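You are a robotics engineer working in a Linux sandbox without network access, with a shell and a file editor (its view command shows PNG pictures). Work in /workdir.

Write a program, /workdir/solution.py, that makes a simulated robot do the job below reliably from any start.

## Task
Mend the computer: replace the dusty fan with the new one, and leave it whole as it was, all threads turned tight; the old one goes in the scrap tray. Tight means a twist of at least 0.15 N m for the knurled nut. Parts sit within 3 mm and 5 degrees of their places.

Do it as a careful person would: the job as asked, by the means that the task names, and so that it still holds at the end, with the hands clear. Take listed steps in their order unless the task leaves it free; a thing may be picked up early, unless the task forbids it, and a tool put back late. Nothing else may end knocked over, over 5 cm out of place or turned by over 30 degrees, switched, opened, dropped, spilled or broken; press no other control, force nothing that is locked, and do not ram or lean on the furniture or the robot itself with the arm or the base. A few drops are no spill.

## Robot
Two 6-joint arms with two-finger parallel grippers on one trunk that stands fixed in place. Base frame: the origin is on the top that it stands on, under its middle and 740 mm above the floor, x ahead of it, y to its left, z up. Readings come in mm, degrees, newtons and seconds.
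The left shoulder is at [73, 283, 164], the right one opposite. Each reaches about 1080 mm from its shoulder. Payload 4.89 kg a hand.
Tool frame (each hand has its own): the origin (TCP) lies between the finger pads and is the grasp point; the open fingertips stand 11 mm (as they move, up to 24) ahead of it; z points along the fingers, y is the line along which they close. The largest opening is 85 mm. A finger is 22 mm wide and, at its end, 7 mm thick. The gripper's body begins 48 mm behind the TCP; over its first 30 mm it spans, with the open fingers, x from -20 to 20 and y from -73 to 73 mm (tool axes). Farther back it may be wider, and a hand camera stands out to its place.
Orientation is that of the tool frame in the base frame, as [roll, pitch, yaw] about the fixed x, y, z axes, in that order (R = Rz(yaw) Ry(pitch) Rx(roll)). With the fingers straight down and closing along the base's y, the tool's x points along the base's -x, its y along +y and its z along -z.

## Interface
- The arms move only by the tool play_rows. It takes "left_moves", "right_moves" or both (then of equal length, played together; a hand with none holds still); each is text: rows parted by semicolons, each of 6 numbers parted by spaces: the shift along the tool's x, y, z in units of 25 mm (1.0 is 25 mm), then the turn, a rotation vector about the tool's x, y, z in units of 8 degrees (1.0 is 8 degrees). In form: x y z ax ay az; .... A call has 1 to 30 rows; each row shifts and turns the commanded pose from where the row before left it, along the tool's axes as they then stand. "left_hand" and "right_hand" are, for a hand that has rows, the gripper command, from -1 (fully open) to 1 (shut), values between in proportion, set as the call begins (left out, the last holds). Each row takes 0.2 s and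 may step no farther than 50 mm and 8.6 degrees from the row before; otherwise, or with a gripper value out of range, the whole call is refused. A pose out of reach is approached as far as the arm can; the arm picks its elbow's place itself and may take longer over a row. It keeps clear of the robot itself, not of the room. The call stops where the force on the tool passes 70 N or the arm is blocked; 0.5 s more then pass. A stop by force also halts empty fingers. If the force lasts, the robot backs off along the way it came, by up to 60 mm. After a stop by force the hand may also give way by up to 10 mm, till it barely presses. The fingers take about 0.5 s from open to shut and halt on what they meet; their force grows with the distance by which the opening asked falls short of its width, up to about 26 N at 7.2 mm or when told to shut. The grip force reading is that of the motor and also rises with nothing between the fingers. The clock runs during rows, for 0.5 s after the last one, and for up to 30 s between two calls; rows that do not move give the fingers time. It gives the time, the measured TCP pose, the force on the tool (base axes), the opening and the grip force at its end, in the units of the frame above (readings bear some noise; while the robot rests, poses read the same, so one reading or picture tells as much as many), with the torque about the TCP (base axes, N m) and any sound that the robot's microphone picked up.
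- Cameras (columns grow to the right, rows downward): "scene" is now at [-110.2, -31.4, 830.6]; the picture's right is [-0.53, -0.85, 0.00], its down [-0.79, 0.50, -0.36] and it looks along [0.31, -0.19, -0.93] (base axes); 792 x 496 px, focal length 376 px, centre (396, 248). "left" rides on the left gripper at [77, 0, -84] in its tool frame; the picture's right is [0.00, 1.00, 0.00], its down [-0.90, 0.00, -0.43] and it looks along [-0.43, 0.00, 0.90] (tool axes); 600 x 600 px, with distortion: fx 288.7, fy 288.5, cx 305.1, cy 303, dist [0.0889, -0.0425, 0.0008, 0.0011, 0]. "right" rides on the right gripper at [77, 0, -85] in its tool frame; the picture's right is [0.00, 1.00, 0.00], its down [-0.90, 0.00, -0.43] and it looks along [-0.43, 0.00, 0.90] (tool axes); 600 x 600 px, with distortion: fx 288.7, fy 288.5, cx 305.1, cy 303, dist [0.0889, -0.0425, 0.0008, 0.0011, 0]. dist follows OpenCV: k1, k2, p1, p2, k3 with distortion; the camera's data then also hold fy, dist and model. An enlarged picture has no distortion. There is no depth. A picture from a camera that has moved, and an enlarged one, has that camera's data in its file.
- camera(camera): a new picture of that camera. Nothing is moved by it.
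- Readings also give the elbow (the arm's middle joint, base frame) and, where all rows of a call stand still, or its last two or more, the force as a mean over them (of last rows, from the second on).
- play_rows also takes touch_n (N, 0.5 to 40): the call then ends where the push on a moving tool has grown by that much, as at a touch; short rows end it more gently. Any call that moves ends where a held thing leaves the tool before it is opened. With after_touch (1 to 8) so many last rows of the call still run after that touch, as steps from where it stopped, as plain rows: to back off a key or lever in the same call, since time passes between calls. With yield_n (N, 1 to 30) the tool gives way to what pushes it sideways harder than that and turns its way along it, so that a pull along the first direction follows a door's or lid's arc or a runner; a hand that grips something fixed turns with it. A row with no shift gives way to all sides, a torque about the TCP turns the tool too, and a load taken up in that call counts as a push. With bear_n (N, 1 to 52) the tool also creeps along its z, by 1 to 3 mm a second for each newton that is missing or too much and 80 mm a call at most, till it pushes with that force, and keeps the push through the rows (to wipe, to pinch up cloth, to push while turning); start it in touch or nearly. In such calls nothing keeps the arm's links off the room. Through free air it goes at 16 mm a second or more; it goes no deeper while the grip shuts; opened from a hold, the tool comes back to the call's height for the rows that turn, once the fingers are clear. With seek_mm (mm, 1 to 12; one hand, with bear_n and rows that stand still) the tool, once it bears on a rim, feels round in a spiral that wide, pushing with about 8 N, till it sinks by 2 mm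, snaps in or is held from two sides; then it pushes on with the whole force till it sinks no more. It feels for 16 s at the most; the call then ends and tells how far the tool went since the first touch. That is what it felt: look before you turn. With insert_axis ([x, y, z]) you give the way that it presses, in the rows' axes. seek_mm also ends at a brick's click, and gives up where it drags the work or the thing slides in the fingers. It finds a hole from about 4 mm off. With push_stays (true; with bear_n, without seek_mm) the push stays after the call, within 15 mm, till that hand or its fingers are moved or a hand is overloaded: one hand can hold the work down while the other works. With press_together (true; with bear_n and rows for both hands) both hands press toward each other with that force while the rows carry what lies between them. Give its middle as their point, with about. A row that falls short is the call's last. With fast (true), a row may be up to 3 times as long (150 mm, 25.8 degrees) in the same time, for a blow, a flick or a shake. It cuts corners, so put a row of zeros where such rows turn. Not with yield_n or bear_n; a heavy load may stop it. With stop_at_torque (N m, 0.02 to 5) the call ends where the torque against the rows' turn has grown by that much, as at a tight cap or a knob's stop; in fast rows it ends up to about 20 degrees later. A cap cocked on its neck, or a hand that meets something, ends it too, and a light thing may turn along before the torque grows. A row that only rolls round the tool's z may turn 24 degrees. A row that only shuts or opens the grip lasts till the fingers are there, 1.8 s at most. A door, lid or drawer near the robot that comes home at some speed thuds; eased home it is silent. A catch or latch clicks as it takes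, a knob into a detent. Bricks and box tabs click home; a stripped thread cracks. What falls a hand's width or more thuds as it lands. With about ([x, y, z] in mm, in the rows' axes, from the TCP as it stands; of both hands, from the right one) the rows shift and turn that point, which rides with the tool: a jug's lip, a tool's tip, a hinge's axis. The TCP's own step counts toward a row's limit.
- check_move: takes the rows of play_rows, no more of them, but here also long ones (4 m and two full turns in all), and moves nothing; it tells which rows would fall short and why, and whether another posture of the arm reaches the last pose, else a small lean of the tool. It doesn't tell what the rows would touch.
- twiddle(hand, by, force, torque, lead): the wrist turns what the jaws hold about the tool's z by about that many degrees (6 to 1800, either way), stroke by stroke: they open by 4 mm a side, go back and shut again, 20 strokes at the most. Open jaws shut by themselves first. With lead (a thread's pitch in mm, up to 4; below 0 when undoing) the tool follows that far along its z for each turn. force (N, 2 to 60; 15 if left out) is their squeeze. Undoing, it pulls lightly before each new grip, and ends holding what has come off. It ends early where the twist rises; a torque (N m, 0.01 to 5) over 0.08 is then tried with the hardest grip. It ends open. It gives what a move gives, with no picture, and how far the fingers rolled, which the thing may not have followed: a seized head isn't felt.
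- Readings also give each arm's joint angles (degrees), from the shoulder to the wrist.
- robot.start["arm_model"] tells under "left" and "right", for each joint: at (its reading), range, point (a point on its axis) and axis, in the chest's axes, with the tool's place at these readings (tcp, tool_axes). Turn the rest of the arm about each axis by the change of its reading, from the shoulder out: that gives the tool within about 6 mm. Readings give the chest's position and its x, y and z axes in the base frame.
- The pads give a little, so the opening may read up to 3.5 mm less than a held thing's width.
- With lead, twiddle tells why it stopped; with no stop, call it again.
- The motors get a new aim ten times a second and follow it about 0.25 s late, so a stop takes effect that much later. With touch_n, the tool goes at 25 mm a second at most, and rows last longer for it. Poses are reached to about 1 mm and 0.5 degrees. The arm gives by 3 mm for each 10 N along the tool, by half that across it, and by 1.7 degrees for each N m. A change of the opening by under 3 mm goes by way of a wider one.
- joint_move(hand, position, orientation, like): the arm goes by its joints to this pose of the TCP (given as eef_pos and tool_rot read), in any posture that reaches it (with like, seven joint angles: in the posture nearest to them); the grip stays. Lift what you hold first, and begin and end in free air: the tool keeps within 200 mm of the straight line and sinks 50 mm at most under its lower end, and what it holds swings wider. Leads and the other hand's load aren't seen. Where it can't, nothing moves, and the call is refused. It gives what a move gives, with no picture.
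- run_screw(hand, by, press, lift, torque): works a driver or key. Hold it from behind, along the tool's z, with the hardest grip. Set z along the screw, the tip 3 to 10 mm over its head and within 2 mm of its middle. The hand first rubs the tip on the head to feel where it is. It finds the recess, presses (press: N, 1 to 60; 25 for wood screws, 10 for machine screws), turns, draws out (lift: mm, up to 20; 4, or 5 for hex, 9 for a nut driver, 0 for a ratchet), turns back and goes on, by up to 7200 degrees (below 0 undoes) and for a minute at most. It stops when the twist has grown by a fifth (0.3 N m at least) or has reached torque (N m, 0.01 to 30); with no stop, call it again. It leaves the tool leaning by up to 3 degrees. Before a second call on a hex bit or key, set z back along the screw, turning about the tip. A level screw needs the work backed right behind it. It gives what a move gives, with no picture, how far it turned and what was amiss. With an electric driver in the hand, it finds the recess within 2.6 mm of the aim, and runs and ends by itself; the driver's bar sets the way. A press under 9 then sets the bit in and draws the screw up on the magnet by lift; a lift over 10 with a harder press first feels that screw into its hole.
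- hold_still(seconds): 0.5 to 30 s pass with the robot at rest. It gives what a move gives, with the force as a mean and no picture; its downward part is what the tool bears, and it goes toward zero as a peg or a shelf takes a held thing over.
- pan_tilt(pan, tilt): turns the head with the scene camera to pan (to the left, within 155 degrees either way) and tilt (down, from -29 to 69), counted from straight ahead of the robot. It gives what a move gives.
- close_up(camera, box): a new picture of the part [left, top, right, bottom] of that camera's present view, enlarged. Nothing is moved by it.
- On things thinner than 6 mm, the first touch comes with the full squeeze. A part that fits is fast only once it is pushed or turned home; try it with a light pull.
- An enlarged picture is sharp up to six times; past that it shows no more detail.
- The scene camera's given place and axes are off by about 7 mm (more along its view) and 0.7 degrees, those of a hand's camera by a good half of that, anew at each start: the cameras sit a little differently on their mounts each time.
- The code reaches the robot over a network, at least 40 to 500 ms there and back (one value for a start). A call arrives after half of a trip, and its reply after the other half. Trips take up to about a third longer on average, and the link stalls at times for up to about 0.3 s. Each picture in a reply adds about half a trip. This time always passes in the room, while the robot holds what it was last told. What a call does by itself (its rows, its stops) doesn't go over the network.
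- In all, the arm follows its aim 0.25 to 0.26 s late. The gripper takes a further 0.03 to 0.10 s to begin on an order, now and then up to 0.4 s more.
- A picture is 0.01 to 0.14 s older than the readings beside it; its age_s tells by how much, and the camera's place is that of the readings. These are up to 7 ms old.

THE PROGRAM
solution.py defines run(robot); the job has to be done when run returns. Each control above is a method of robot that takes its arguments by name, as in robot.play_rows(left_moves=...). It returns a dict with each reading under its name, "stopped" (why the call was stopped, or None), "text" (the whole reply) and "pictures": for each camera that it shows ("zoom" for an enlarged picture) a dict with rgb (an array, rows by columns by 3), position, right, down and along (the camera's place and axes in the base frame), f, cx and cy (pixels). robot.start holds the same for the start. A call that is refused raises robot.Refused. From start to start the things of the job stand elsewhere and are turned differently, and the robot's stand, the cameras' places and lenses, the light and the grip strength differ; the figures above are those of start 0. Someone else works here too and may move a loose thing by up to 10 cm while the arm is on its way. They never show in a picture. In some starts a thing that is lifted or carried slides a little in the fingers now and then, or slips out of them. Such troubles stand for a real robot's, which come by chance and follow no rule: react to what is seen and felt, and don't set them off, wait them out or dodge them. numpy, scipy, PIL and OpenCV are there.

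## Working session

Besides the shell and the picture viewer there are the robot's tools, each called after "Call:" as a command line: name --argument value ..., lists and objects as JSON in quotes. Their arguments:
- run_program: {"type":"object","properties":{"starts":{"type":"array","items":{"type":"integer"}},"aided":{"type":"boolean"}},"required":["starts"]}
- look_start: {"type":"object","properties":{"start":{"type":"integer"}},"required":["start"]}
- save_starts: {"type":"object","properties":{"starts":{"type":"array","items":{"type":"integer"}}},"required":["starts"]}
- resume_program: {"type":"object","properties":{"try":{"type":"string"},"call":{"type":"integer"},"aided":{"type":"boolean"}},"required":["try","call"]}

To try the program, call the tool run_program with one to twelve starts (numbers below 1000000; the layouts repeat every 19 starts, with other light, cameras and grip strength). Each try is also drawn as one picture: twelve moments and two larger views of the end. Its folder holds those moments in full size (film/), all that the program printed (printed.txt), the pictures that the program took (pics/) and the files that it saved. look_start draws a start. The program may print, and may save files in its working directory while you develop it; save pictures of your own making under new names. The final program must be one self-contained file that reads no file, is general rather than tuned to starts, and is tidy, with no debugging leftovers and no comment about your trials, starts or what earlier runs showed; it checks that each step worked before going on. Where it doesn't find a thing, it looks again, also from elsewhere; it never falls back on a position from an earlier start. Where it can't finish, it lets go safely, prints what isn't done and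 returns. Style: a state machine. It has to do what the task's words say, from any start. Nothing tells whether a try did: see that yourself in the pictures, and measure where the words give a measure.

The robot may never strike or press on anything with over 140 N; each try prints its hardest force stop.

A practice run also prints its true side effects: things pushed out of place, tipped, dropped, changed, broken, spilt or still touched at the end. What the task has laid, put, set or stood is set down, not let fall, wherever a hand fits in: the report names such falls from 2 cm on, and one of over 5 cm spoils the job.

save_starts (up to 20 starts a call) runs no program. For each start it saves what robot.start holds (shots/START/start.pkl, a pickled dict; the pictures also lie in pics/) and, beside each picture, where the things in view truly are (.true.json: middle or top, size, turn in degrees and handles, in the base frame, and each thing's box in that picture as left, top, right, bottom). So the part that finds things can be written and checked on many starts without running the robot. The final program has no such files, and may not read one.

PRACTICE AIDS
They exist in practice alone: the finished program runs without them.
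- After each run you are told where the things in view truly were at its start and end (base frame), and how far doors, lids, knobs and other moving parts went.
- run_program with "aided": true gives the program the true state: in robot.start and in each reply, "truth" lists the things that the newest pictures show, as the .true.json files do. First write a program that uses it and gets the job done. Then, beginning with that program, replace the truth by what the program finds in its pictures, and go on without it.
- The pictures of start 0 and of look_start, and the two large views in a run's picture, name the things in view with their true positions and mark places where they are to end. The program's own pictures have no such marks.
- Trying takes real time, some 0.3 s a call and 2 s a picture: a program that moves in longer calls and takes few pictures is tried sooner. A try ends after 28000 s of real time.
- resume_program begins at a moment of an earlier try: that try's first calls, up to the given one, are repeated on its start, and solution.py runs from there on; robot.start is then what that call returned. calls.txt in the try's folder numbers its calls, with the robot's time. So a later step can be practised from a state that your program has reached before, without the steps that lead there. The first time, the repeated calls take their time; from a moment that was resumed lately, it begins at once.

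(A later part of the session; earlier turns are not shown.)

```bash
cd /workdir; sed -n '/== UNSCREW/,/== STOW_NUT/p' runs/035_start133/printed.txt | cut -c1-200 | head -24; sed -n '/== RUN_NUT/,/== TIGHTEN/p' runs/035_start133/printed.txt | cut -c1-230 | tail -22; awk '$2>50 && $2<75' runs/035_start133/calls.txt | tr '\n' ';'; cat > solution.py <<'E'
Z = '0 0 0 0 0 0'
def run(robot):
    def yaw():
        r = robot.camera(camera='left')
        t = {t['name']: t for t in r['truth']}
        return t['knurled nut']['yaw'], t['knurled nut']['centre'][2], t['class computer']['yaw'] if 'class computer' in t else None
    print('before', yaw())
    r = robot.play_rows(left_moves=';'.join([Z] * 3), left_hand=1)
    for k in range(24):
        r = robot.play_rows(left_moves='0 0 0 0 0 0.4')
        t0 = r['left_ft_torque'][2]
        tz = [robot.hold_still(seconds=0.5)['left_ft_torque'][2] for _ in range(4)]
        print(k, r['left_tool_rot'][2], 'Tz', t0, tz, yaw(), r['left_finger_gap'], r['stopped'], [l for l in r['text'].split('\n') if 'sound' in l or 'heard' in l])
    robot.play_rows(left_moves=';'.join([Z] * 3), left_hand=0)
E
```

```text
== UNSCREW after call 22 t=42
      #23 t=44 rows3  -> [145.1, 133.2, 148.3] [179.9, 0.0, 24.8] F[-0.7, -0.4, 0.1] Tz0.01 gap 85.4 j6 -108 
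      #24 close_up {'camera': 'left', 'box': [126, 0, 586, 460]}
    see computer ok: [146.  132.6  53.1] yaw -90.3 tilt 0.0 share 0.93 n 400 | true [164.0, 130.0, 37.0] -90.0 tilt 0
      #25 t=47 rows8 {'left_hand': 0.0117647058823529} -> [145.0, 100.5, 111.0] [-179.8, -0.2, -21.2] F[-0.7, -0.7, -0.1] Tz0.00 gap 41.3 j6 -150 
      #26 close_up {'camera': 'left', 'box': [24, 32, 444, 453]}
    see computer ok: [146.3 132.4  52.9] yaw -90.4 tilt 0.0 share 0.95 n 336 | true [164.0, 130.0, 37.0] -90.0 tilt 0
    see nut ok: [146.  100.   66.6] yaw -90.4 tilt 0.0 share 0.96 n 76 | true [146.0, 100.0, 60.0] -90.0 tilt 0
      #27 t=48 rows2  -> [146.0, 100.5, 110.8] [-179.8, -0.2, -21.1] F[-0.3, -0.6, -0.7] Tz-0.02 gap 41.3 j6 -150 
      #28 t=51 rows11 {'touch_n': 6} -> [146.2, 100.2, 80.0] [-179.8, -0.2, -21.1] F[-1.1, -0.2, 0.2] Tz0.02 gap 41.3 j6 -150 
      #29 close_up {'camera': 'left', 'box': [0, 21, 460, 481]}
    see computer ok: [146.2 132.4  52.9] yaw -90.3 tilt 0.0 share 0.96 n 314 | true [164.0, 130.0, 37.0] -90.0 tilt 0
    see nut ok: [146.1  99.9  66.7] yaw -90.3 tilt 0.0 share 1.00 n 78 | true [146.0, 100.0, 60.0] -90.0 tilt 0
      #30 t=53 rows3 {'left_hand': 1.0} -> [146.1, 99.9, 80.3] [-180.0, -0.2, -21.0] F[-0.4, -1.5, 0.5] Tz0.07 gap 24.6 j6 -150 
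      #31 t=57 rows13  -> [146.0, 100.1, 80.9] [179.9, 0.0, -80.8] F[0.1, -4.1, 1.1] Tz0.00 gap 24.2 j6 150 
      #32 t=58 rows3 {'left_hand': 0.0117647058823529} -> [146.0, 100.1, 80.8] [179.9, 0.0, -80.6] F[0.4, -0.3, -0.8] Tz-0.02 gap 42.7 j6 150 
      #33 t=62 rows13  -> [145.9, 100.7, 79.6] [180.0, 0.0, -21.3] F[0.6, -0.1, -0.3] Tz0.01 gap 42.7 j6 -150 
      #34 close_up {'camera': 'left', 'box': [1, 19, 461, 479]}
    see computer ok: [146.4 132.7  53. ] yaw -90.3 tilt 0.0 share 0.96 n 310 | true [164.0, 130.0, 37.0] -90.0 tilt 0
    see nut ok: [146.2 100.2  67.5] yaw -90.3 tilt 0.0 share 1.00 n 78 | true [146.0, 100.0, 61.0] -154.0 tilt 0
      #35 t=63 rows2  -> [145.6, 100.5, 80.5] [180.0, 0.0, -21.1] F[-0.7, 0.1, 0.3] Tz0.02 gap 42.7 j6 -150 
      #36 t=64 rows2  -> [145.9, 100.6, 81.3] [180.0, 0.0, -21.1] F[0.3, -0.2, 0.3] Tz-0.05 gap 42.7 j6 -150 
      #37 t=66 rows3 {'left_hand': 1.0} -> [145.7, 100.4, 81.5] [180.0, 0.0, -21.1] F[-1.6, -0.7, 1.3] Tz-0.01 gap 24.4 j6 -150 
      #38 t=69 rows13  -> [146.0, 100.8, 82.2] [180.0, -0.1, -80.9] F[-0.7, 0.0, 3.3] Tz0.00 gap 24.0 j6 150 
    see computer ok: [145.3 134.7  52.8] yaw -91.5 tilt 0.0 share 0.84 n 233 | true [163.0, 132.0, 37.0] -91.0 tilt 0
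    see nut ok: [144.5 102.3  68.2] yaw -91.5 tilt 0.0 share 0.95 n 78 | true [144.0, 102.0, 62.0] 85.0 tilt 0
      #257 t=407 rows2  -> [144.5, 101.9, 81.4] [-179.9, -0.2, -80.9] F[0.8, -0.1, -0.1] Tz0.02 gap 41.6 j6 150 
      #258 t=409 rows3 {'left_hand': 0.49411764705882355} -> [144.5, 101.9, 81.5] [-179.9, -0.2, -80.9] F[-0.6, -1.1, 0.4] Tz0.00 gap 23.9 j6 150 
      #259 t=412 rows13 {'bear_n': 4, 'stop_at_torque': 0.08} -> [144.6, 102.0, 79.2] [179.7, -0.2, -21.4] F[-0.2, 0.9, 3.8] Tz0.04 gap 23.9 j6 -150 
      #260 t=414 rows3 {'left_hand': 0.0117647058823529} -> [144.5, 101.9, 78.1] [179.7, -0.2, -20.9] F[0.1, -0.6, 0.0] Tz0.03 gap 41.3 j6 -150 
      #261 t=417 rows13  -> [144.4, 102.1, 77.8] [-179.9, -0.5, -80.4] F[0.1, 0.5, 1.1] Tz0.00 gap 41.3 j6 150 
      #262 close_up {'camera': 'left', 'box': [95, 128, 491, 523]}
    see computer ok: [145.4 134.3  52.8] yaw -91.4 tilt 0.0 share 0.82 n 231 | true [163.0, 132.0, 37.0] -91.0 tilt 0
    see nut ok: [144.5 101.9  67.5] yaw -91.4 tilt 0.0 share 0.95 n 78 | true [144.0, 102.0, 61.0] 145.0 tilt 0
      #263 t=418 rows2  -> [144.5, 102.3, 81.8] [-179.9, -0.5, -81.1] F[-0.6, -0.4, 0.0] Tz0.01 gap 41.3 j6 150 
      #264 t=420 rows3 {'left_hand': 0.49411764705882355} -> [144.4, 102.3, 81.9] [-179.9, -0.5, -81.6] F[0.0, 0.1, 0.3] Tz0.00 gap 24.4 j6 149 
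      #265 t=423 rows13 {'bear_n': 4, 'stop_at_torque': 0.08} -> [144.3, 102.1, 80.1] [179.8, 0.0, -21.8] F[-0.6, 1.5, 3.6] Tz0.00 gap 24.4 j6 -151 
      #266 t=425 rows3 {'left_hand': 0.0117647058823529} -> [144.3, 102.1, 80.1] [179.8, 0.0, -22.0] F[-0.1, 1.0, 0.4] Tz0.01 gap 42.1 j6 -151 
      #267 t=428 rows13  -> [144.3, 102.5, 79.1] [-180.0, -0.1, -80.5] F[0.2, -0.6, 0.5] Tz0.04 gap 42.1 j6 150 
      #268 close_up {'camera': 'left', 'box': [95, 124, 489, 519]}
    see computer ok: [145.4 134.6  52.7] yaw -91.5 tilt 0.0 share 0.83 n 235 | true [163.0, 132.0, 37.0] -91.0 tilt 0
    see nut ok: [144.5 102.2  66.6] yaw -91.5 tilt 0.0 share 0.91 n 78 | true [144.0, 102.0, 60.0] -156.0 tilt 0
      #269 t=430 rows2  -> [144.2, 102.5, 79.1] [180.0, -0.1, -80.7] F[0.4, 0.6, -0.6] Tz0.02 gap 42.1 j6 150 
      #270 t=431 rows2  -> [144.1, 101.6, 80.1] [180.0, -0.1, -80.7] F[-1.4, 0.1, -0.1] Tz0.03 gap 42.1 j6 150 
      #271 t=432 rows2  -> [144.7, 102.0, 80.7] [180.0, -0.1, -80.7] F[0.2, -0.2, -0.7] Tz0.02 gap 42.1 j6 150 
== TIGHTEN after call 271 t=432
34 51.2 s play_rows;35 51.4 s close_up;36 53.4 s play_rows;37 56.6 s play_rows;38 58.5 s play_rows;39 61.8 s play_rows;40 61.9 s close_up;41 63.1 s play_rows;42 64.2 s play_rows;43 65.6 s play_rows;44 68.8 s play_rows;45 70.3 s play_rows;46 73.5 s play_rows;47 73.6 s close_up;48 74.9 s play_rows;
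```

Call:
resume_program --try "runs/035_start133" --call 311 --aided true

```text
start 133: the program ran to its end; ended at 590 s after 147 calls; force stops 0; side effects: none; picture: runs/038_start133/film.png
truly, at the start (base frame, mm): fan middle [217.0, -42.0, 18.0], turned -42.0 degrees; air duct middle [146.0, 132.0, 46.0], turned -90.0 degrees; knurled nut middle [146.0, 100.0, 60.0], turned -90.0 degrees; dusty fan middle [146.0, 160.0, 43.0], turned -90.0 degrees; scrap tray top [176.0, -221.0, 4.0], turned -94.0 degrees; computer leaflet middle [506.0, 515.0, 133.0], turned -90.0 degrees; vice jaw middle [740.0, 200.0, 130.0], slid to -0.0 (shut 0.0, open 80.0); vice screw bar middle [740.0, 125.0, 106.0], turned to 0.0 degrees (shut 0.0, open 200.0); red patch lead middle [270.0, 530.0, 2.0]; yellow patch lead middle [270.0, 594.0, 2.0]; balance pan middle [820.0, 622.0, 153.0], turned 0.0 degrees
truly, at the end (base frame, mm): fan middle [146.0, 163.0, 43.0], turned -92.0 degrees; air duct middle [145.0, 135.0, 46.0], turned -92.0 degrees; knurled nut middle [144.0, 103.0, 60.0], turned 103.0 degrees; dusty fan middle [177.0, -226.0, 12.0], turned -154.0 degrees; scrap tray top [176.0, -221.0, 4.0], turned -94.0 degrees; class computer middle [163.0, 132.0, 37.0], turned -92.0 degrees; repair board middle [199.0, 70.0, 5.0], turned -90.0 degrees; scrap tray middle [176.0, -221.0, 13.0], turned -94.0 degrees
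truly, parts that move: vice jaw slides from 0 (shut) to 80 (open) mm: -0 at the start, -0 to -0 on the way, -0 at the end; vice screw bar turns from 0 (shut) to 200 (open) degrees: 0 at the start, 0 to 0 on the way, 0 at the end
before (114.0, 60.0, -92.0)
0 -173.8 Tz 0.2 [0.07, 0.04, 0.01, 0.1] (113.0, 60.0, -92.0) 24.3 None []
1 -177.0 Tz 0.3 [0.07, 0.17, 0.05, 0.08] (111.0, 60.0, -92.0) 24.3 None []
2 179.9 Tz 0.31 [0.12, 0.0, 0.05, 0.11] (108.0, 60.0, -92.0) 24.3 None []
3 176.9 Tz 0.38 [0.17, 0.2, 0.18, 0.07] (106.0, 60.0, -92.0) 24.3 None []
4 173.3 Tz 0.22 [0.09, 0.13, 0.09, 0.06] (105.0, 60.0, -92.0) 24.8 None []
5 170.0 Tz 0.11 [0.08, 0.01, 0.11, 0.1] (105.0, 60.0, -92.0) 24.8 None []
6 166.9 Tz 0.27 [0.1, -0.01, 0.03, 0.11] (105.0, 60.0, -92.0) 24.8 None []
7 163.8 Tz 0.13 [0.06, 0.03, -0.03, -0.01] (105.0, 60.0, -92.0) 24.8 None []
8 160.4 Tz 0.05 [-0.02, -0.12, -0.08, -0.08] (105.0, 60.0, -92.0) 24.8 None []
9 157.1 Tz 0.05 [-0.1, -0.14, -0.05, -0.07] (105.0, 60.0, -92.0) 24.8 None []
10 153.9 Tz 0.01 [-0.09, -0.13, -0.09, 0.0] (105.0, 60.0, -92.0) 24.5 None []
11 151.0 Tz 0.12 [0.14, 0.01, 0.06, 0.06] (105.0, 60.0, -92.0) 24.1 None []
12 147.9 Tz 0.29 [0.04, 0.11, -0.02, 0.05] (105.0, 60.0, -92.0) 24.4 None []
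13 144.9 Tz 0.36 [0.14, 0.19, 0.11, 0.18] (104.0, 60.0, -92.0) 24.4 None []
14 141.5 Tz 0.27 [0.19, 0.07, 0.12, 0.09] (104.0, 60.0, -92.0) 24.8 None []
15 138.0 Tz 0.25 [0.09, 0.03, 0.1, 0.07] (103.0, 60.0, -92.0) 24.8 None []
16 134.9 Tz 0.14 [0.0, 0.14, 0.0, 0.03] (103.0, 60.0, -92.0) 24.8 None []
17 131.8 Tz 0.17 [0.04, 0.05, 0.15, -0.04] (103.0, 60.0, -92.0) 24.8 None []
18 128.3 Tz 0.12 [-0.05, -0.02, -0.01, -0.09] (103.0, 60.0, -92.0) 24.8 None []
19 125.0 Tz 0.1 [-0.1, -0.1, 0.05, -0.16] (103.0, 60.0, -92.0) 24.8 None []
20 121.7 Tz -0.06 [-0.09, -0.06, -0.09, -0.14] (104.0, 60.0, -92.0) 24.6 None []
21 119.1 Tz 0.17 [0.18, 0.13, 0.06, 0.1] (104.0, 60.0, -92.0) 24.1 None []
22 116.0 Tz 0.3 [0.11, 0.11, 0.09, 0.02] (103.0, 60.0, -92.0) 24.4 None []
23 113.0 Tz 0.31 [0.14, 0.13, 0.08, 0.07] (103.0, 60.0, -92.0) 24.4 None []
```

```bash
cd /workdir; ls dev; cat dev/build.sh; wc -l dev/p*.py; cat dev/p6_job.py
```

```text
base.py
build.sh
e1.py
e10.py
e11.py
e2.py
e3.py
e4.py
e5.py
e6.py
e7.py
e8.py
e9.py
ed.py
hook.py
layouts.py
mont.py
p1_geom.py
p2_parts.py
p3_view.py
p4_search.py
p5_arm.py
p6_job.py
park.py
reach.py
stats.py
sum.sh
t0.py
t1.py
t10.py
t11.py
t12.py
t13.py
t14.py
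t15.py
t16.py
t17.py
t18.py
t19.py
t2.py
t20.py
t21.py
t22.py
t23.py
t24.py
t25.py
t26.py
t27.py
t28.py
t29.py
t3.py
t30.py
t31.py
t32.py
t33.py
t34.py
t35.py
t36.py
t37.py
t38.py
t39.py
t4.py
t40.py
t41.py
t42.py
t43.py
t44.py
t45.py
t46.py
t47.py
t5.py
t6.py
t7.py
t8.py
t9.py
util.py
vis.py
#!/bin/sh
cd /workdir/dev
cat p1_geom.py p2_parts.py p3_view.py p4_search.py p5_arm.py p6_job.py > ../solution.py
[ "$1" = final ] || cat ${1:-hook}.py >> ../solution.py
python3 -c "import sys; sys.path.insert(0,'/workdir'); import solution" && wc -l ../solution.py
rm -rf /workdir/__pycache__
  121 dev/p1_geom.py
  142 dev/p2_parts.py
  143 dev/p3_view.py
  231 dev/p4_search.py
  170 dev/p5_arm.py
  788 dev/p6_job.py
   29 dev/park.py
 1624 total


# ---------------------------------------------------------------- the job

class State(Enum):
    SURVEY = 'find the computer, the new fan and the tray'
    CALIBRATE = 'measure the computer and the hand camera'
    UNSCREW = 'unscrew the nut'
    STOW_NUT = 'put the nut aside'
    STOW_DUCT = 'put the duct aside'
    SCRAP_FAN = 'put the dusty fan in the scrap tray'
    FIT_FAN = 'fit the new fan'
    FIT_DUCT = 'fit the duct'
    FIT_NUT = 'set the nut on its stud'
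    RUN_NUT = 'run the nut down'
    TIGHTEN = 'tighten the nut'
    INSPECT = 'look the work over'
    DONE = 'done'


TRIES = 12                  # of one state
THREAD = 5.0                # the length over which the nut is threaded
STROKE = 300.0              # degrees of the last joint in one turn of the hand
LOOSE_HEIGHT = 33.0         # over the table, at which a load clears whatever may lie loose on it
FALL_REACH = 90.0           # how far from where it slipped a part is first looked for
OVERTURNED = 40.0           # degrees of lean past which one picture no longer places a part well
TIPPING = 30.0              # degrees by which the hand may pitch as it sets a part down
PARKED = -165.0             # the heading of the spare arm
TIGHT = 0.25                # N m at which tightening ends
LOOKOUT = hand_at(400, 420, 400, 180)
WORK_AREA = (280, -20)      # the middle of the part of the table that is searched
WORK_ZONE = (150, 0, 330)   # the circle, in the computer's frame, in which the hand works
STRAY = 90.0                # how far beyond that circle a thing is still fetched from
LEAFLET_CORNER = (263, 173)     # how far ahead and to the left of the computer the standing leaflet begins
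HEAD_AIMS = ((-10, 69), (-45, 66), (25, 66))
# Where the hand stands to measure the computer: x, y, z and yaw in its frame, and the hand's pitch.
MEASURING_POSES = ((0, 30, 175, 270, 0), (-30, 18, 105, 0, 15), (0, 18, 78, 270, -15),
                   (25, 30, 80, 180, 0), (-10, 0, 80, 115, 0))


class Job:
    def __init__(self, robot):
        self.robot = robot
        self.arm, self.spare = Arm(robot, 'left'), Arm(robot, 'right')
        self.lens = View(robot.start['pictures']['left'])
        self.mount = self.nominal_mount = np.linalg.inv(self.arm.pose) @ self.lens.camera
        self.table, self.bare = 0.0, None
        self.barred = []        # poses of the hand at which the fingers have failed to get hold of a part

        fan = dict(size=(50, 50, 15), period=90, grip_height=9, open_gap=66, seat=pose((FAN_X, 0, -3)), entry=10)
        self.computer = Thing('computer', computer_outline(), looks_like_computer, (180, 150, 23), 360,
                              middle=(2.4, 17.9, -19.6), stands=53, blocks=COMPUTER_BLOCKS)
        self.tray = Thing('scrap tray', tray_outline(), looks_like_tray, (120, 100, 26), 180, stands=26,
                          blocks=walls(0, 0, 119, 99, 0), least_share=0.52)
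        self.nut = Thing('nut', nut_outline(), looks_like_nut, (25, 25, 14), 0, grip_height=14, open_gap=42,
                         seat=pose((STUD_X, 0, 14)), entry=11, least_share=0.7, seated=True)
        self.duct = Thing('duct', duct_outline(), looks_like_duct, (113, 57, 14), 360, grip_height=8.5,
                          open_gap=72, seat=pose(), entry=14, rolls=72, seated=True)
        self.old_fan = Thing('dusty fan', fan_outline(0), looks_like_dusty_fan, seated=True, **fan)
        self.new_fan = Thing('new fan', fan_outline(-1), looks_like_new_fan, **fan)
        self.things = (self.computer, self.tray, self.nut, self.duct, self.old_fan, self.new_fan)

    # ------------------------------------------------------------ seeing

    def look(self, points=None):
        """A picture from the hand: enlarged round these points, else whole; the fingers left out."""
        if points is None:
            picture = self.robot.camera(camera='left')['pictures']['left']
        else:
            at = np.clip(self.lens.project(points, self.arm.pose @ self.mount), 0, 600)
            half = float(np.clip(np.ptp(at, axis=0).max() / 2 + 8, 60, 230))
            middle = np.clip((at.min(0) + at.max(0)) / 2, half, 600 - half)
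            box = np.r_[middle - half, middle + half].round().astype(int).tolist()
            picture = self.robot.close_up(camera='left', box=box)['pictures']['zoom']
        view = View(picture, self.arm.pose, self.mount)
        inner, tip = self.arm.gap / 2, fingertips(self.arm.gap)
        for side in (-1, 1):
            root = corners((-12, 12), (side * inner, side * (inner + 20)), (tip - 38,))
            finger = corners((-11.5, 11.5), (side * (inner - 0.5), side * (inner + 9)), (tip + 0.5,))
            knuckle = corners((-20, 20), (side * 5, side * 75), (-50,))
            view.hide(place(view.tool, np.r_[root, finger]))
            view.hide(place(view.tool, np.r_[root, knuckle]))
        view.hide(place(view.tool, corners((-22, 22), (-60, 60), (-48, -70))))
        return view

    def overview(self, pan, tilt):
        self.robot.pan_tilt(pan=pan, tilt=tilt)
        return View(self.robot.camera(camera='scene')['pictures']['scene'])

    def sight(self, view, thing, around, half):
        """Notes where the thing is if the picture shows it within half (mm) of a pose."""
        spread = STANDING if thing.stands else LYING
        if thing.stands:
            around = raised(around, self.table + thing.stands - around[2, 3])
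        if not thing.fallen:
            around = levelled(around)
        where = track(view, thing, around, spread) if half < 50 else None
        if where is None:
            where = detect(view, thing, around, half, spread)
        if where is None or not self.may_fetch(where):
            return False
        thing.where = where
        return True

    def beyond_zone(self, points):
        """The level distance of points from the work zone; below 0 inside."""
        local = place(np.linalg.inv(self.computer.where), points)
        return np.linalg.norm(local[..., :2] - WORK_ZONE[:2], axis=-1) - WORK_ZONE[2]

    def by_leaflet(self, where, margin):
        return np.all(where[:2, 3] - self.computer.where[:2, 3] + margin > LEAFLET_CORNER)

    def may_fetch(self, where):
        return self.beyond_zone(where[:3, 3]) < STRAY and not self.by_leaflet(where, 45)

    def on_table(self, thing, x, y):
        """The pose of a thing that stands there, taking it to be half way between table and board."""
        return level(x, y, self.table + (thing.stands or thing.size[2] + 5))

    def hover(self, where, height, yaw=None, back=0):
        """Takes the hand to a place from which its camera sees that pose, as near to that yaw as it can."""
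        x, y, z = where[:3, 3]
        yaw = yaw_of(self.arm.aim) if yaw is None else yaw
        for more in (0, 30):
            for turn in sorted(range(-150, 181, 30), key=abs):
                goal = hand_at(x, y, z + height + more, yaw + turn) @ pose((back + more, 0, 0))
                if self.arm.reaches(*self.way(goal, pace=150)):
                    return self.travel(goal)
        raise Setback('no place to look from is in reach')

    def seen_close(self, thing):
        self.hover(thing.where, 50 + thing.size[0] / 4)
        view = self.look(thing.box(thing.where, 35))
        for part in self.things:
            if part.fallen and thing.stands:
                view.hide(part.box(part.where, 2))
        if not self.sight(view, thing, thing.where, 35):
            return False
        if thing is self.new_fan:
            thing.where = read_label(view, thing.where)
        return True

    def seen_seated(self, part):
        self.find(self.computer)
        seat = self.computer.where @ part.seat
        view = self.look(part.box(seat, 20))
        part.where = track(view, part, seat, FREE if part.period else LYING, (5.0, 3.0, 1.5, 0.8))
        part.seated = part.where is not None and self.in_seat(part)
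        part.where, part.fallen = seat, not part.seated
        return part.seated

    def seen_fallen(self, part, near):
        """Looks from four sides for a part that has come to lie anyhow near a pose."""
        around, views = level(*near[:2, 3], self.table + 35), []
        reach = FALL_REACH + part.size[0] / 2
        for yaw in yaw_of(self.arm.aim) + np.arange(0, 360, 90):
            self.hover(around, 190, yaw, back=45)
            views.append(self.look(place(around, ring(reach))))
        where = (fallen_by_colour if part is self.nut else fallen_by_outline)(views, part, around, FALL_REACH)
        if where is None or not self.may_fetch(where):
            return False
        part.where, part.fallen = where, True
        self.find(self.computer)
        return part is self.nut or tilt_of(where) > OVERTURNED or self.seen_close(part)

    def find(self, thing):
        """Measures a thing from close by, looking wider and from elsewhere if it isn't where it was."""
        if thing.seated and self.seen_seated(thing):
            return
        last, fallen = thing.where, thing.fallen
        if last is not None:
            if self.seen_fallen(thing, last) if fallen else self.seen_close(thing):
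                return
            self.hover(last, 150)
            around = self.on_table(thing, *last[:2, 3])
            if self.sight(self.look(), thing, around, 140) and self.seen_close(thing):
                return
            if not fallen and not thing.stands and self.seen_fallen(thing, last):
                return
        for aim in HEAD_AIMS:
            self.withdraw()
            if self.sight(self.overview(*aim), thing, self.on_table(thing, *WORK_AREA), 360) \
                    and self.seen_close(thing):
                return
        for x, y in ((220, 130), (220, -80), (230, -270), (420, -220), (420, 0)):
            around = self.on_table(thing, x, y)
            self.hover(around, 220)
            if self.sight(self.look(), thing, around, 170) and self.seen_close(thing):
                return
        if fallen:
            for x, y in corners((-70, 70), (-70, 70), (0,))[:, :2]:
                if self.seen_fallen(thing, level(x, y, 0) @ last):
                    return
        thing.where = last
        raise Setback(f'the {thing.name} is nowhere to be seen')

    def see_with_load(self, target):
        """Measures, in one picture, how the load sits in the fingers and where its target stands."""
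        arm, part = self.arm, self.arm.load
        view = self.look(np.r_[target.box(target.where), part.box(arm.pose @ arm.held, 8)])
        where = track(view, part, view.tool @ arm.held, HELD, (5.0, 3.0, 1.5, 0.8))
        if where is None:
            raise Setback(f'the {part.name} sits askew in the fingers')
        arm.held = np.linalg.inv(view.tool) @ where
        view.hide(part.box(where, 1))
        if not self.sight(view, target, target.where, 35):
            view = self.look()
            view.hide(part.box(where, 1))
            if not self.sight(view, target, target.where, 130):
                raise Setback(f'the {target.name} is not where it was')

    def map_table(self, view):
        """Notes, for places on the table, how far it is from there to anything else."""
        step, half = 4, (300, 440)
        rgb, clear = view.plan(level(*WORK_AREA, 0), half, step)
        light = rgb.mean(2) + 1
        tint = rgb / light[..., None]
        grey = clear & (np.ptp(tint, axis=2) < 0.3) & (light > 0.5 * np.percentile(light[clear], 90))
        bare = grey & (np.abs(tint - np.median(tint[grey], axis=0)).max(2) < 0.08)
        room = cv2.distanceTransform(np.pad(bare, 1).astype(np.uint8), cv2.DIST_L2, 5)[1:-1, 1:-1] * step
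        y, x = np.indices(room.shape) * step
        self.bare = np.c_[(x - half[0] + WORK_AREA[0]).ravel(), (y - half[1] + WORK_AREA[1]).ravel(),
                          np.zeros(room.size), room.ravel()]

    # ------------------------------------------------------------ moving about

    def clearance(self, points, margin, slope, part=None):
        """How far points stay from the things other than this part."""
        return min(thing.clearance(self.computer.where @ thing.seat if thing.seated else thing.where,
                                   points, margin, slope)
                   for thing in self.things if thing is not part and (thing.seated or thing.where is not None))

    def lifted(self, tool, exactly=False):
        """A pose of the hand, raised if need be to the lowest height at which it and its load may pass there."""
        arm = self.arm
        if arm.load:
            length, width, height = arm.load.size
            under = corners(np.linspace(-length, length, 10) / 2, np.linspace(-width, width, 5) / 2, (0, -height))
            lows = np.r_[place(arm.held, under), finger_ends(arm.gap)]
        else:
            lows = corners((-22, 0, 22), np.linspace(-54, 54, 7), (fingertips(0) + 12,))
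        lows = place(tool, np.r_[lows, HAND])
        by = max(self.table + LOOSE_HEIGHT - lows[:, 2].min(), 8 - self.clearance(lows, 12, 1, arm.load))
        return raised(tool, by if exactly or by > 0 else 0)

    def way(self, goal, pace):
        """Poses to the goal, or to the lowest safe place over it. A load is kept as low as is safe;
        an empty hand that comes from high up stays there till it is over the goal."""
        arm, loaded = self.arm, self.arm.load is not None
        start, end = self.lifted(arm.aim), self.lifted(goal)
        over = end if loaded or start[2, 3] < 250 else raised(end, max(0, start[2, 3] - end[2, 3]))
        across = arm.between(start, over, pace, 8 if pace < 50 else 45) + [end] * (over is not end)
        poses = [arm.aim]
        for tool in [self.lifted(tool, loaded) for tool in [arm.aim] + across]:
            poses += arm.between(poses[-1], tool, 1.5 * pace if len(poses) > 1 else pace / 2, 8.2 if pace < 50 else 46)
        return poses[1:]

    def can_work_at(self, tool):
        """Whether the hand reaches that pose and, if it leans, keeps the arm off the table and the room."""
< truncated lines 352-540 >
...              room = np.minimum(room, thing.distance(spots) - 25)
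        offset = spots[:, :2] - self.computer.where[:2, 3]
        lacking = np.maximum(0, 50 + part.size[0] / 4 - room) + np.maximum(0, self.beyond_zone(spots) + 20)
        cost = np.hypot(*offset.T) + 20 * lacking + 5 * np.maximum(0, offset[:, 1]) + 5 * np.maximum(0, -offset[:, 0])
        return spots[cost.argmin(), :2]

    def put_aside(self):
        """Sets the load down on a free place, as nearly upright as the hand can bring it."""
        arm, part = self.arm, self.arm.load
        spot = self.free_spot(part)
        pitch = np.clip(-pitch_in(np.eye(4), arm.held), -TIPPING, TIPPING)
        lows = np.r_[part.box(arm.held), finger_ends(arm.gap)]
        for turn in sorted(range(-135, 181, 45), key=abs):
            turned = hand_at(0, 0, 0, yaw_of(arm.aim) + turn, pitch)
            middle = part.box(turned @ arm.held).mean(0)
            tool = pose((*(spot - middle[:2]), self.table - place(turned, lows)[:, 2].min())) @ turned
            if self.hand_room(part, tool, part.open_gap) > 0 and self.can_work_at(tool):
                self.travel(tool)
                self.set_down(tool @ arm.held, part.open_gap)
                self.travel(arm.aim)
                if not part.fallen and not self.sight(self.look(part.box(part.where, 20)), part, part.where, 20):
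                    raise Setback(f'the {part.name} is not where it was put')
                return
        raise Setback(f'no free place for the {part.name} is in reach')

    def fit_part(self, part, rest=0.0):
        """Brings a part to rest at that height over its seat."""
        if not part.fallen:
            self.find(self.computer)
        if self.take(part, lambda: self.in_seat(part, rest)):
            self.insert(part, rest)

    def insert(self, part, rest):
        """Takes the load to its seat and lowers it till it rests at that height over the seat."""
        arm = self.arm
        spin = 0 if part.period else yaw_of(arm.aim @ arm.held) - yaw_of(self.computer.where)

        def tool_at(height):
            return raised(self.computer.where @ part.seat @ level(0, 0, 0, spin), height) @ np.linalg.inv(arm.held)

        def over_seat():
            return (arm.pose @ arm.held)[2, 3] - (self.computer.where @ part.seat)[2, 3]

        for _ in range(4):
            self.travel(tool_at(0))
            self.see_with_load(self.computer)
            if apart(arm.pose, tool_at(0)) > 4:
                continue
            arm.settle(tool_at(over_seat()))
            if arm.feel(part.entry + 4 - over_seat(), 6, 4) > 3:
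                continue
            self.see_with_load(self.computer)
            if apart(arm.pose, tool_at(0)) > 4:
                continue
            arm.settle(tool_at(part.entry + 3))
            arm.feel(rest - 2.5 - over_seat(), 6)
            if over_seat() > rest + 2:
                arm.seek()
            if over_seat() < rest + 2:
                return arm.release(part.open_gap)
            arm.feel(part.entry + 4 - over_seat(), 12, 3)
        raise Setback(f"the {part.name} won't go into its seat")

    def in_seat(self, part, rest=0.0):
        seat = self.computer.where @ part.seat
        x, y, z, *turn = difference(seat, part.where)
        if not part.period:
            return np.hypot(x, y) < 2 and z < rest + 2 and tilt_of(part.where) < 6
        return np.linalg.norm((x, y, z)) < 2.3 and np.linalg.norm(turn) < 3.5

    def check_seated(self, part):
        if not self.seen_seated(part):
            raise Setback(f'the {part.name} is not in its seat')

    def place_in_tray(self):
        """The fan's pose in the tray that leaves most room round it and the fingers, and is in reach."""
        arm, tray = self.arm, self.tray
        reach = 31 + 13
        outer = np.r_[self.old_fan.box(arm.held), corners((-11, 11), (-reach, reach), (0,))]
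        options = []
        for x, y in corners((0, -9, 9, -18, 18), (0, -7, 7, -14, 14), (0,))[:, :2]:
            for turn in range(0, 360, 15):
                goal = tray.where @ level(x, y, 4 + 15 - tray.size[2], turn)
                tool = goal @ np.linalg.inv(arm.held)
                room = -tray.distance(place(tool, outer)).max() - 4
                swing = abs(arm.wrist(tool) - arm.wrist(arm.aim))
                if room > 2:
                    options.append((0.02 * swing + 0.1 * np.hypot(x, y) - min(room, 12), goal, tool))
        for _, goal, tool in sorted(options, key=lambda option: option[0]):
            if self.can_work_at(tool):
                return goal
        raise Setback('the tray is out of reach')

    def is_scrapped(self):
        box = self.old_fan.box(self.old_fan.where)
        return self.tray.distance(box).max() < 0 and box[:, 2].mean() < self.tray.where[2, 3] - 5

    def check_scrapped(self):
        self.find(self.tray)
        self.find(self.old_fan)
        if not self.is_scrapped():
            raise Setback('the dusty fan is not in the tray', State.SCRAP_FAN)

    # ------------------------------------------------------------ the nut

    def nut_rise(self):
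        """How far the nut stands over its seat."""
        view = self.look(self.computer.box(self.computer.where))
        if not self.sight(view, self.computer, self.computer.where, 35):
            raise Setback('the computer is not where it was')
        seat = self.computer.where @ self.nut.seat
        where = track(view, self.nut, raised(seat, 2.5), (0.05, 0.05, 4, 0.03, 0.03, 0.03))
        if where is None:
            self.nut.where, self.nut.seated, self.nut.fallen = seat, False, True
            return None
        self.nut.where, self.nut.fallen = where, False
        return where[2, 3] - seat[2, 3]

    def straddle_nut(self, wrist):
        """Brings the open fingers round the nut on its stud, with the last joint at that angle.
        Gives the nut's height over its seat, or None if it isn't on the stud."""
        arm, nut = self.arm, self.nut

        def tool_at(rise):
            top = raised(self.computer.where @ nut.seat, rise)
            return hand_at(*top[:2, 3], top[2, 3] + nut.grip_height, arm.yaw_for(top, wrist))

        if apart(arm.pose, tool_at(0)) < 5 and arm.pose[2, 3] < tool_at(10)[2, 3]:
            arm.grip(nut.open_gap)
            arm.roll(arm.wrist(arm.aim) - wrist)
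        else:
            self.find(self.computer)
            self.travel(tool_at(0), gap=nut.open_gap)
        for _ in range(3):
            rise = self.nut_rise()
            if rise is None:
                return None
            height = arm.pose[2, 3] - tool_at(rise)[2, 3]
            if apart(arm.pose, tool_at(0)) > 5:
                break
            arm.settle(tool_at(rise + (height if height > 3 else 0)))
            if height <= 3:
                return rise
            arm.feel(-height, 6, 3)
        raise Setback("the fingers don't get round the nut")

    def grip_nut(self, gap=0):
        self.arm.grip(gap)
        if abs(self.arm.gap - self.nut.size[1]) > 3.5:
            raise Setback('the fingers have missed the nut')

    # ------------------------------------------------------------ states: each gives the next one

    def survey(self):
        self.park_spare_arm()
        self.withdraw()
        whole = Thing('computer', np.vstack([self.computer.outline, self.duct.outline]), looks_like_computer,
                      self.computer.size, 360)
        for aim in HEAD_AIMS:
            view = self.overview(*aim)
            self.computer.where = detect(view, whole, self.on_table(self.computer, *WORK_AREA), 360, STANDING)
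            if self.computer.where is not None:
                self.map_table(view)
                for thing in (self.new_fan, self.tray):
                    self.sight(view, thing, self.on_table(thing, *WORK_AREA), 360)
                return State.CALIBRATE
        raise Setback('the computer is nowhere to be seen')

    def calibrate(self):
        outline = np.vstack([self.computer.outline, self.duct.outline,
                             shifted(self.nut.outline, self.nut.seat[:3, 3])])
        whole = Thing('computer', outline, looks_like_computer, self.computer.size, 360, self.computer.middle)
        where, sightings = self.computer.where, []
        self.withdraw()
        self.come_over(where)
        for stand in MEASURING_POSES:
            goal = where @ hand_at(*stand)
            if not self.arm.reaches(goal):
                continue
            self.arm.move(goal)
            self.arm.grip(85)
            view = self.look(whole.box(where, 20))
            own = detect(view, whole, level(*where[:3, 3], yaw_of(where)), 25 if sightings else 50, FREE, 10)
            if own is not None:
                sightings.append(Matches(view, outline, own, 0.8))
                self.mount, where = solve_mount(sightings, self.nominal_mount, where)
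        worst = max((np.median(np.abs(m.misses(where, m.view.tool @ self.mount))) for m in sightings),
                    default=np.inf)
        if len(sightings) < 4 or worst > 0.3:
            self.mount = self.nominal_mount
            raise Setback("the pictures of the computer don't agree", State.SURVEY)
        self.computer.where = level(*where[:3, 3], yaw_of(where))
        self.table = where[2, 3] - self.computer.stands
        return State.UNSCREW

    def unscrew(self):
        arm, nut = self.arm, self.nut
        last = -1 if nut.seated else THREAD
        for _ in range(12):
            turn_in = 120 if last > THREAD - 0.5 else 0     # frees a nut that has caught at the end of its thread
            rise = self.straddle_nut(turn_in - STROKE / 2)
            if rise is None:
                raise Setback('the nut is not on its stud', State.STOW_NUT)
            self.grip_nut()
            if turn_in:
                arm.roll(turn_in, stop_at_torque=0.08)
            arm.roll(arm.wrist(arm.aim) - STROKE / 2)
            if rise > THREAD - 1.1 or rise - last < 0.3:
                start = arm.aim
                if arm.feel(6, 4, 1) < 2.5:
                    nut.where = arm.pose @ DOWNWARD @ pose((0, 0, -nut.grip_height))
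                    self.note_held(nut, 0)
                    return State.STOW_NUT
                arm.move(start)
            last = rise
        raise Setback("the nut doesn't come off")

    def stow_nut(self):
        if not self.arm.load:
            self.find(self.nut)
            if self.in_seat(self.nut, THREAD):
                return State.UNSCREW
            self.pick(self.nut)
        self.put_aside()
        return State.STOW_DUCT

    def stow_duct(self):
        self.find(self.duct)
        self.pick(self.duct)
        self.put_aside()
        return State.SCRAP_FAN

    def scrap_fan(self):
        arm, fan, tray = self.arm, self.old_fan, self.tray
        self.find(tray)
        if self.take(fan, self.is_scrapped):
            for _ in range(4):
                goal, expected = self.place_in_tray(), tray.where
                self.travel(goal @ np.linalg.inv(arm.held))
                self.see_with_load(tray)
                if apart(expected, tray.where) < 3 and apart(arm.pose @ arm.held, goal) < 4:
                    break
            else:
                raise Setback("the tray doesn't stay put")
            self.set_down(goal, 62)
            self.check_scrapped()
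        return State.INSPECT if self.new_fan.seated else State.FIT_FAN

    def fit_fan(self):
        self.fit_part(self.new_fan)
        self.check_seated(self.new_fan)
        return State.FIT_DUCT

    def fit_duct(self):
        self.fit_part(self.duct)
        self.check_seated(self.duct)
        return State.FIT_NUT

    def fit_nut(self):
        if not self.nut.fallen:
            self.fit_part(self.nut, rest=THREAD)
        elif self.take(self.nut, lambda: self.in_seat(self.nut, THREAD)):
            self.put_aside()
            return State.FIT_DUCT   # fetching the nut may have lifted the duct
        return State.RUN_NUT

    def run_nut(self):
        for _ in range(12):
            rise = self.straddle_nut(STROKE / 2)
            if rise is None:
                raise Setback('the nut is not on its stud', State.FIT_NUT)
            if rise < 0.5:
                return State.TIGHTEN
            self.grip_nut(21.5)
            self.arm.roll(STROKE, bear_n=4, stop_at_torque=0.08)
        raise Setback("the nut doesn't run down")

    def tighten(self):
        stops = 0
        for _ in range(6):
            rise = self.straddle_nut(60)
            if rise is None or rise > 0.9:
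                raise Setback('the nut is not down on the duct', State.RUN_NUT)
            if stops == 2:
                self.nut.seated = True
                return State.INSPECT
            self.grip_nut()
            before = self.arm.wrist(self.arm.pose)
            stopped = not self.arm.roll(120, 4, stop_at_torque=TIGHT if stops == 0 else 0.2)
            turned = before - self.arm.wrist(self.arm.pose)
            stops = stops + 1 if stopped and (stops == 0 or turned < 25) else 0
        raise Setback("the nut doesn't get tight")

    def inspect(self):
        self.check_scrapped()
        self.check_seated(self.duct)
        self.check_seated(self.nut)
        self.withdraw()
        return State.DONE

    # ------------------------------------------------------------ the machine

    def let_go(self):
        """Leaves the hand empty and clear: a load goes to a free place."""
        for _ in range(3):
            try:
                if self.arm.load:
                    self.put_aside()
                else:
                    self.arm.grip(min(85, self.arm.gap + 12))
                    if self.computer.where is not None:
                        self.travel(self.arm.aim)
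                    self.arm.grip(85)
                return
            except (Setback, self.robot.Refused) as trouble:
                print(f'While letting go: {trouble.args[0]}.')

    def work(self):
        state, failures = State.SURVEY, dict.fromkeys(State, 0)
        while state is not State.DONE and failures[state] < TRIES:
            try:
                state = getattr(self, state.name.lower())()
            except (Setback, self.robot.Refused) as trouble:
                print(f'Trying to {state.value}: {trouble.args[0]}.')
                failures[state] += 1
                self.let_go()
                if isinstance(trouble, Setback) and len(trouble.args) > 1:
                    state = trouble.args[1]
        if state is State.DONE:
            print('The fan is replaced, the computer is whole and the nut is tight.')
            return
        states = list(State)
        print('Not done: ' + '; '.join(left.value for left in states[states.index(state):-1]) + '.')
        try:
            self.withdraw()
        except (Setback, self.robot.Refused) as trouble:
            print(f'While drawing back: {trouble.args[0]}.')


def run(robot):
    Job(robot).work()
```

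```bash
cd /workdir; cat dev/p5_arm.py; cat solution.py | head -60
```

```text
# ---------------------------------------------------------------- the arms

class Setback(Exception):
    """A step hasn't worked; its state may be begun again."""


DOWNWARD = pose(rotation=np.diag([1.0, -1.0, -1.0]))
WRIST_OFFSET = 134.0    # of the TCP from the plane in which the arm folds
HAND_LENGTH = 242.0     # from the TCP to the middle of the wrist
WRIST_LENGTH = 100.0    # from there to the axis at the end of the forearm
WRIST_RANGE = 168.0
ROWS_TO_STOP = 4        # that are still played once a load has slipped out
# Points on the hand behind its fingers, in the tool's frame: knuckles, body and camera.
HAND = np.r_[corners((-20, 0, 20), np.linspace(-75, 75, 9), (-48,)),
             corners((-40, 0, 40), range(-40, 41, 20), (-78, -100, -125, -150)),
             corners((60, 80, 100), (-25, 0, 25), (-70,))]


def hand_at(x, y, z, yaw, pitch=0.0):
    return level(x, y, z, yaw) @ DOWNWARD @ nudge((0, 0, 0, 0, pitch, 0))


def fingertips(gap):
    """How far the fingertips stand ahead of the TCP."""
    return float(np.interp(gap, (25, 50, 57, 65, 85), (24, 21, 19.8, 17.8, 11)))


def finger_ends(gap):
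    return corners((-11, 0, 11), (-gap / 2 - 9, gap / 2 + 9), (fingertips(gap),))


def pitch_in(tool, where):
    """How far a thing leans, about the line along which the fingers close, from standing square to the hand."""
    x, _, z = tool[:3, :3].T @ where[:3, 2]
    return float(np.degrees(np.arctan2(-x, -z)))


class Arm:
    def __init__(self, robot, side):
        self.robot, self.side = robot, side
        self.base = np.array(robot.start['arm_model'][side]['point'][0][:2])
        self.load = self.held = self.width = None   # the thing in the fingers, its pose there, and their gap on it
        self.read(robot.start)
        self.aim = self.pose

    def read(self, reply):
        turn = Rotation.from_euler('xyz', reply[self.side + '_tool_rot'], degrees=True)
        self.pose = pose(reply[self.side + '_eef_pos'], turn.as_matrix())
        self.gap, self.force = reply[self.side + '_finger_gap'], np.array(reply[self.side + '_ft_force'])

    def heading(self, tool):
        """The way the arm points with its hand straight down at that place."""
        x, y = tool[:2, 3] - self.base
        aside = np.arcsin(min(1.0, WRIST_OFFSET / np.hypot(x, y)))
        return float(np.degrees(np.arctan2(y, x) + (aside if self.side == 'left' else -aside)))

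    def links(self, tool):
        """Where the wrist and the end of the forearm are with the hand at that pose."""
        wrist = tool @ pose((0, 0, -HAND_LENGTH))
        aside = level(0, 0, 0, self.heading(wrist))[:3, 1]
        return wrist, pose(wrist[:3, 3] + WRIST_OFFSET * aside + WRIST_LENGTH * unit(np.cross(aside, tool[:3, 2])))

    def yaw_for(self, tool, wrist):
        """The hand's yaw at that place with the last joint at that angle."""
        return wrist + 180 + self.heading(tool)

    def wrist(self, tool):
        upright = tool @ DOWNWARD
        yaw = np.degrees(np.arctan2(upright[1, 0] - upright[0, 1], upright[0, 0] + upright[1, 1]))
        return wrap(yaw - self.yaw_for(tool, 0))

    def between(self, start, goal, pace, turn=8.0):
        """Poses in steps to the goal, turning the way round that keeps the last joint in its range."""
        ends = []
        for tool in (start, goal):
            yaw = self.yaw_for(tool, self.wrist(tool))
            lean = difference(np.eye(4), tool @ np.linalg.inv(hand_at(0, 0, 0, yaw)))
            ends.append(np.r_[lean, yaw])
        change = ends[1] - ends[0]
        turn /= 1 + max(np.linalg.norm(end[3:6]) for end in ends) / 150
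        count = int(np.ceil(max(np.linalg.norm(change[:3]) / pace, np.linalg.norm(change[3:]) / turn, 1)))
        steps = (ends[0] + change * k / count for k in range(1, count + 1))
        return [nudge(step) @ hand_at(0, 0, 0, step[6]) for step in steps]

    def rows(self, poses):
        return [difference(a, b) / (25, 25, 25, 8, 8, 8) for a, b in zip([self.aim] + poses, poses)]

    def moves(self, rows):
        return {self.side + '_moves': '; '.join(' '.join(f'{value:.5f}' for value in row) for row in rows)}

    def reaches(self, *goals):
        poses = [self.aim]
        for goal in goals:
            poses += self.between(poses[-1], goal, 150, 45)
        if abs(self.wrist(goals[-1])) > WRIST_RANGE or len(poses) > 30:
            return False
        return 'fall short' not in self.robot.check_move(**self.moves(self.rows(poses[1:])))['text']

    def follow(self, poses, gap=None, **options):
        """Plays poses as rows. False if the touch, twist or seating asked for has ended them early."""
        if gap is not None:
            options[self.side + '_hand'] = float(np.clip(1 - 2 * gap / 85, -1, 1))
        path = [self.aim]
        for first in range(0, len(poses), 30):
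            rows = self.rows(poses[first:first + 30])
            path += poses[first:first + 30]
            reply = self.robot.play_rows(**self.moves(rows), **options)
            self.read(reply)
            why, short = reply['stopped'] or '', 'out of reach' in reply['text']
            self.aim = self.pose if why or short or 'bear_n' in options else path[-1]
            if self.load and ('left the tool' in why or self.gap < 0.7 * self.width):
                part, self.load = self.load, None
                stop = np.argmin([np.linalg.norm(tool[:3, 3] - self.pose[:3, 3]) for tool in path])
                part.where, part.fallen = path[max(0, stop - ROWS_TO_STOP * bool(why))] @ self.held, True
                raise Setback(f'the {part.name} has slipped out of the fingers')
            if short:
                raise Setback('a pose is out of reach')
            if why and 'asked' not in why and 'seek_mm' not in options:
                raise Setback(why)
            if why:
                return False
        return True

    def move(self, goal, pace=35.0, gap=None, **options):
        poses = self.between(self.aim, goal, pace)
        return self.follow(poses + poses[-1:], gap, **options)

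    def settle(self, goal):
        """Takes up the millimetre or so by which a pose is missed, unless the hand meets something."""
        for _ in range(6):
            error = difference(self.pose, goal)
            error[3:] *= np.abs(error[3:]) > 0.6
            there = np.hypot(*error[:2]) < 0.55 and abs(error[2]) < 1 and not error[3:].any()
            if there or np.linalg.norm(self.force) > 3.5:
                return
            self.move(self.aim @ nudge(error * (1 if np.linalg.norm(error) > 3 else 0.6)), 6)

    def feel(self, shift, touch=5.0, pace=2.0):
        """Goes straight by a shift, or up or down by a number, till two touches in a row stop it.
        Gives the distance not gone."""
        shift = np.array((0, 0, shift) if np.isscalar(shift) else shift)
        goal, end = pose(shift) @ self.aim, self.pose[:3, 3] + shift
        way = shift / max(np.linalg.norm(shift), 1e-6)
        for _ in range(5):
            before, backing_off = self.pose[:3, 3], self.force @ way > 1.5
            if self.follow(self.between(self.aim, goal, pace), touch_n=touch):
                return 0.0
            if np.linalg.norm(self.pose[:3, 3] - before) < 1 and not backing_off:
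                break
        return float((end - self.pose[:3, 3]) @ way)

    def seek(self):
        """Feels round for the hole that the load has missed, and pushes it in."""
        self.follow([self.aim] * 3, bear_n=8, seek_mm=4, insert_axis=(-self.aim[2, :3]).round(4).tolist())

    def roll(self, angle, pace=23.5, **options):
        """Turns about the fingers' axis, clockwise from above for angles over 0."""
        count = max(1, int(np.ceil(abs(angle) / pace)))
        return self.follow([self.aim @ level(0, 0, 0, angle * k / count) for k in range(1, count + 1)], **options)

    def grip(self, gap):
        self.follow([self.aim] * 3, gap)

    def release(self, gap):
        part, self.load = self.load, None
        part.where = self.pose @ self.held
        part.fallen = tilt_of(part.where) > 6
        self.grip(gap)
Z = '0 0 0 0 0 0'
def run(robot):
    def yaw():
        r = robot.camera(camera='left')
        t = {t['name']: t for t in r['truth']}
        return t['knurled nut']['yaw'], t['knurled nut']['centre'][2], t['class computer']['yaw'] if 'class computer' in t else None
    print('before', yaw())
    r = robot.play_rows(left_moves=';'.join([Z] * 3), left_hand=1)
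    for k in range(24):
        r = robot.play_rows(left_moves='0 0 0 0 0 0.4')
        t0 = r['left_ft_torque'][2]
        tz = [robot.hold_still(seconds=0.5)['left_ft_torque'][2] for _ in range(4)]
        print(k, r['left_tool_rot'][2], 'Tz', t0, tz, yaw(), r['left_finger_gap'], r['stopped'], [l for l in r['text'].split('\n') if 'sound' in l or 'heard' in l])
    robot.play_rows(left_moves=';'.join([Z] * 3), left_hand=0)
```

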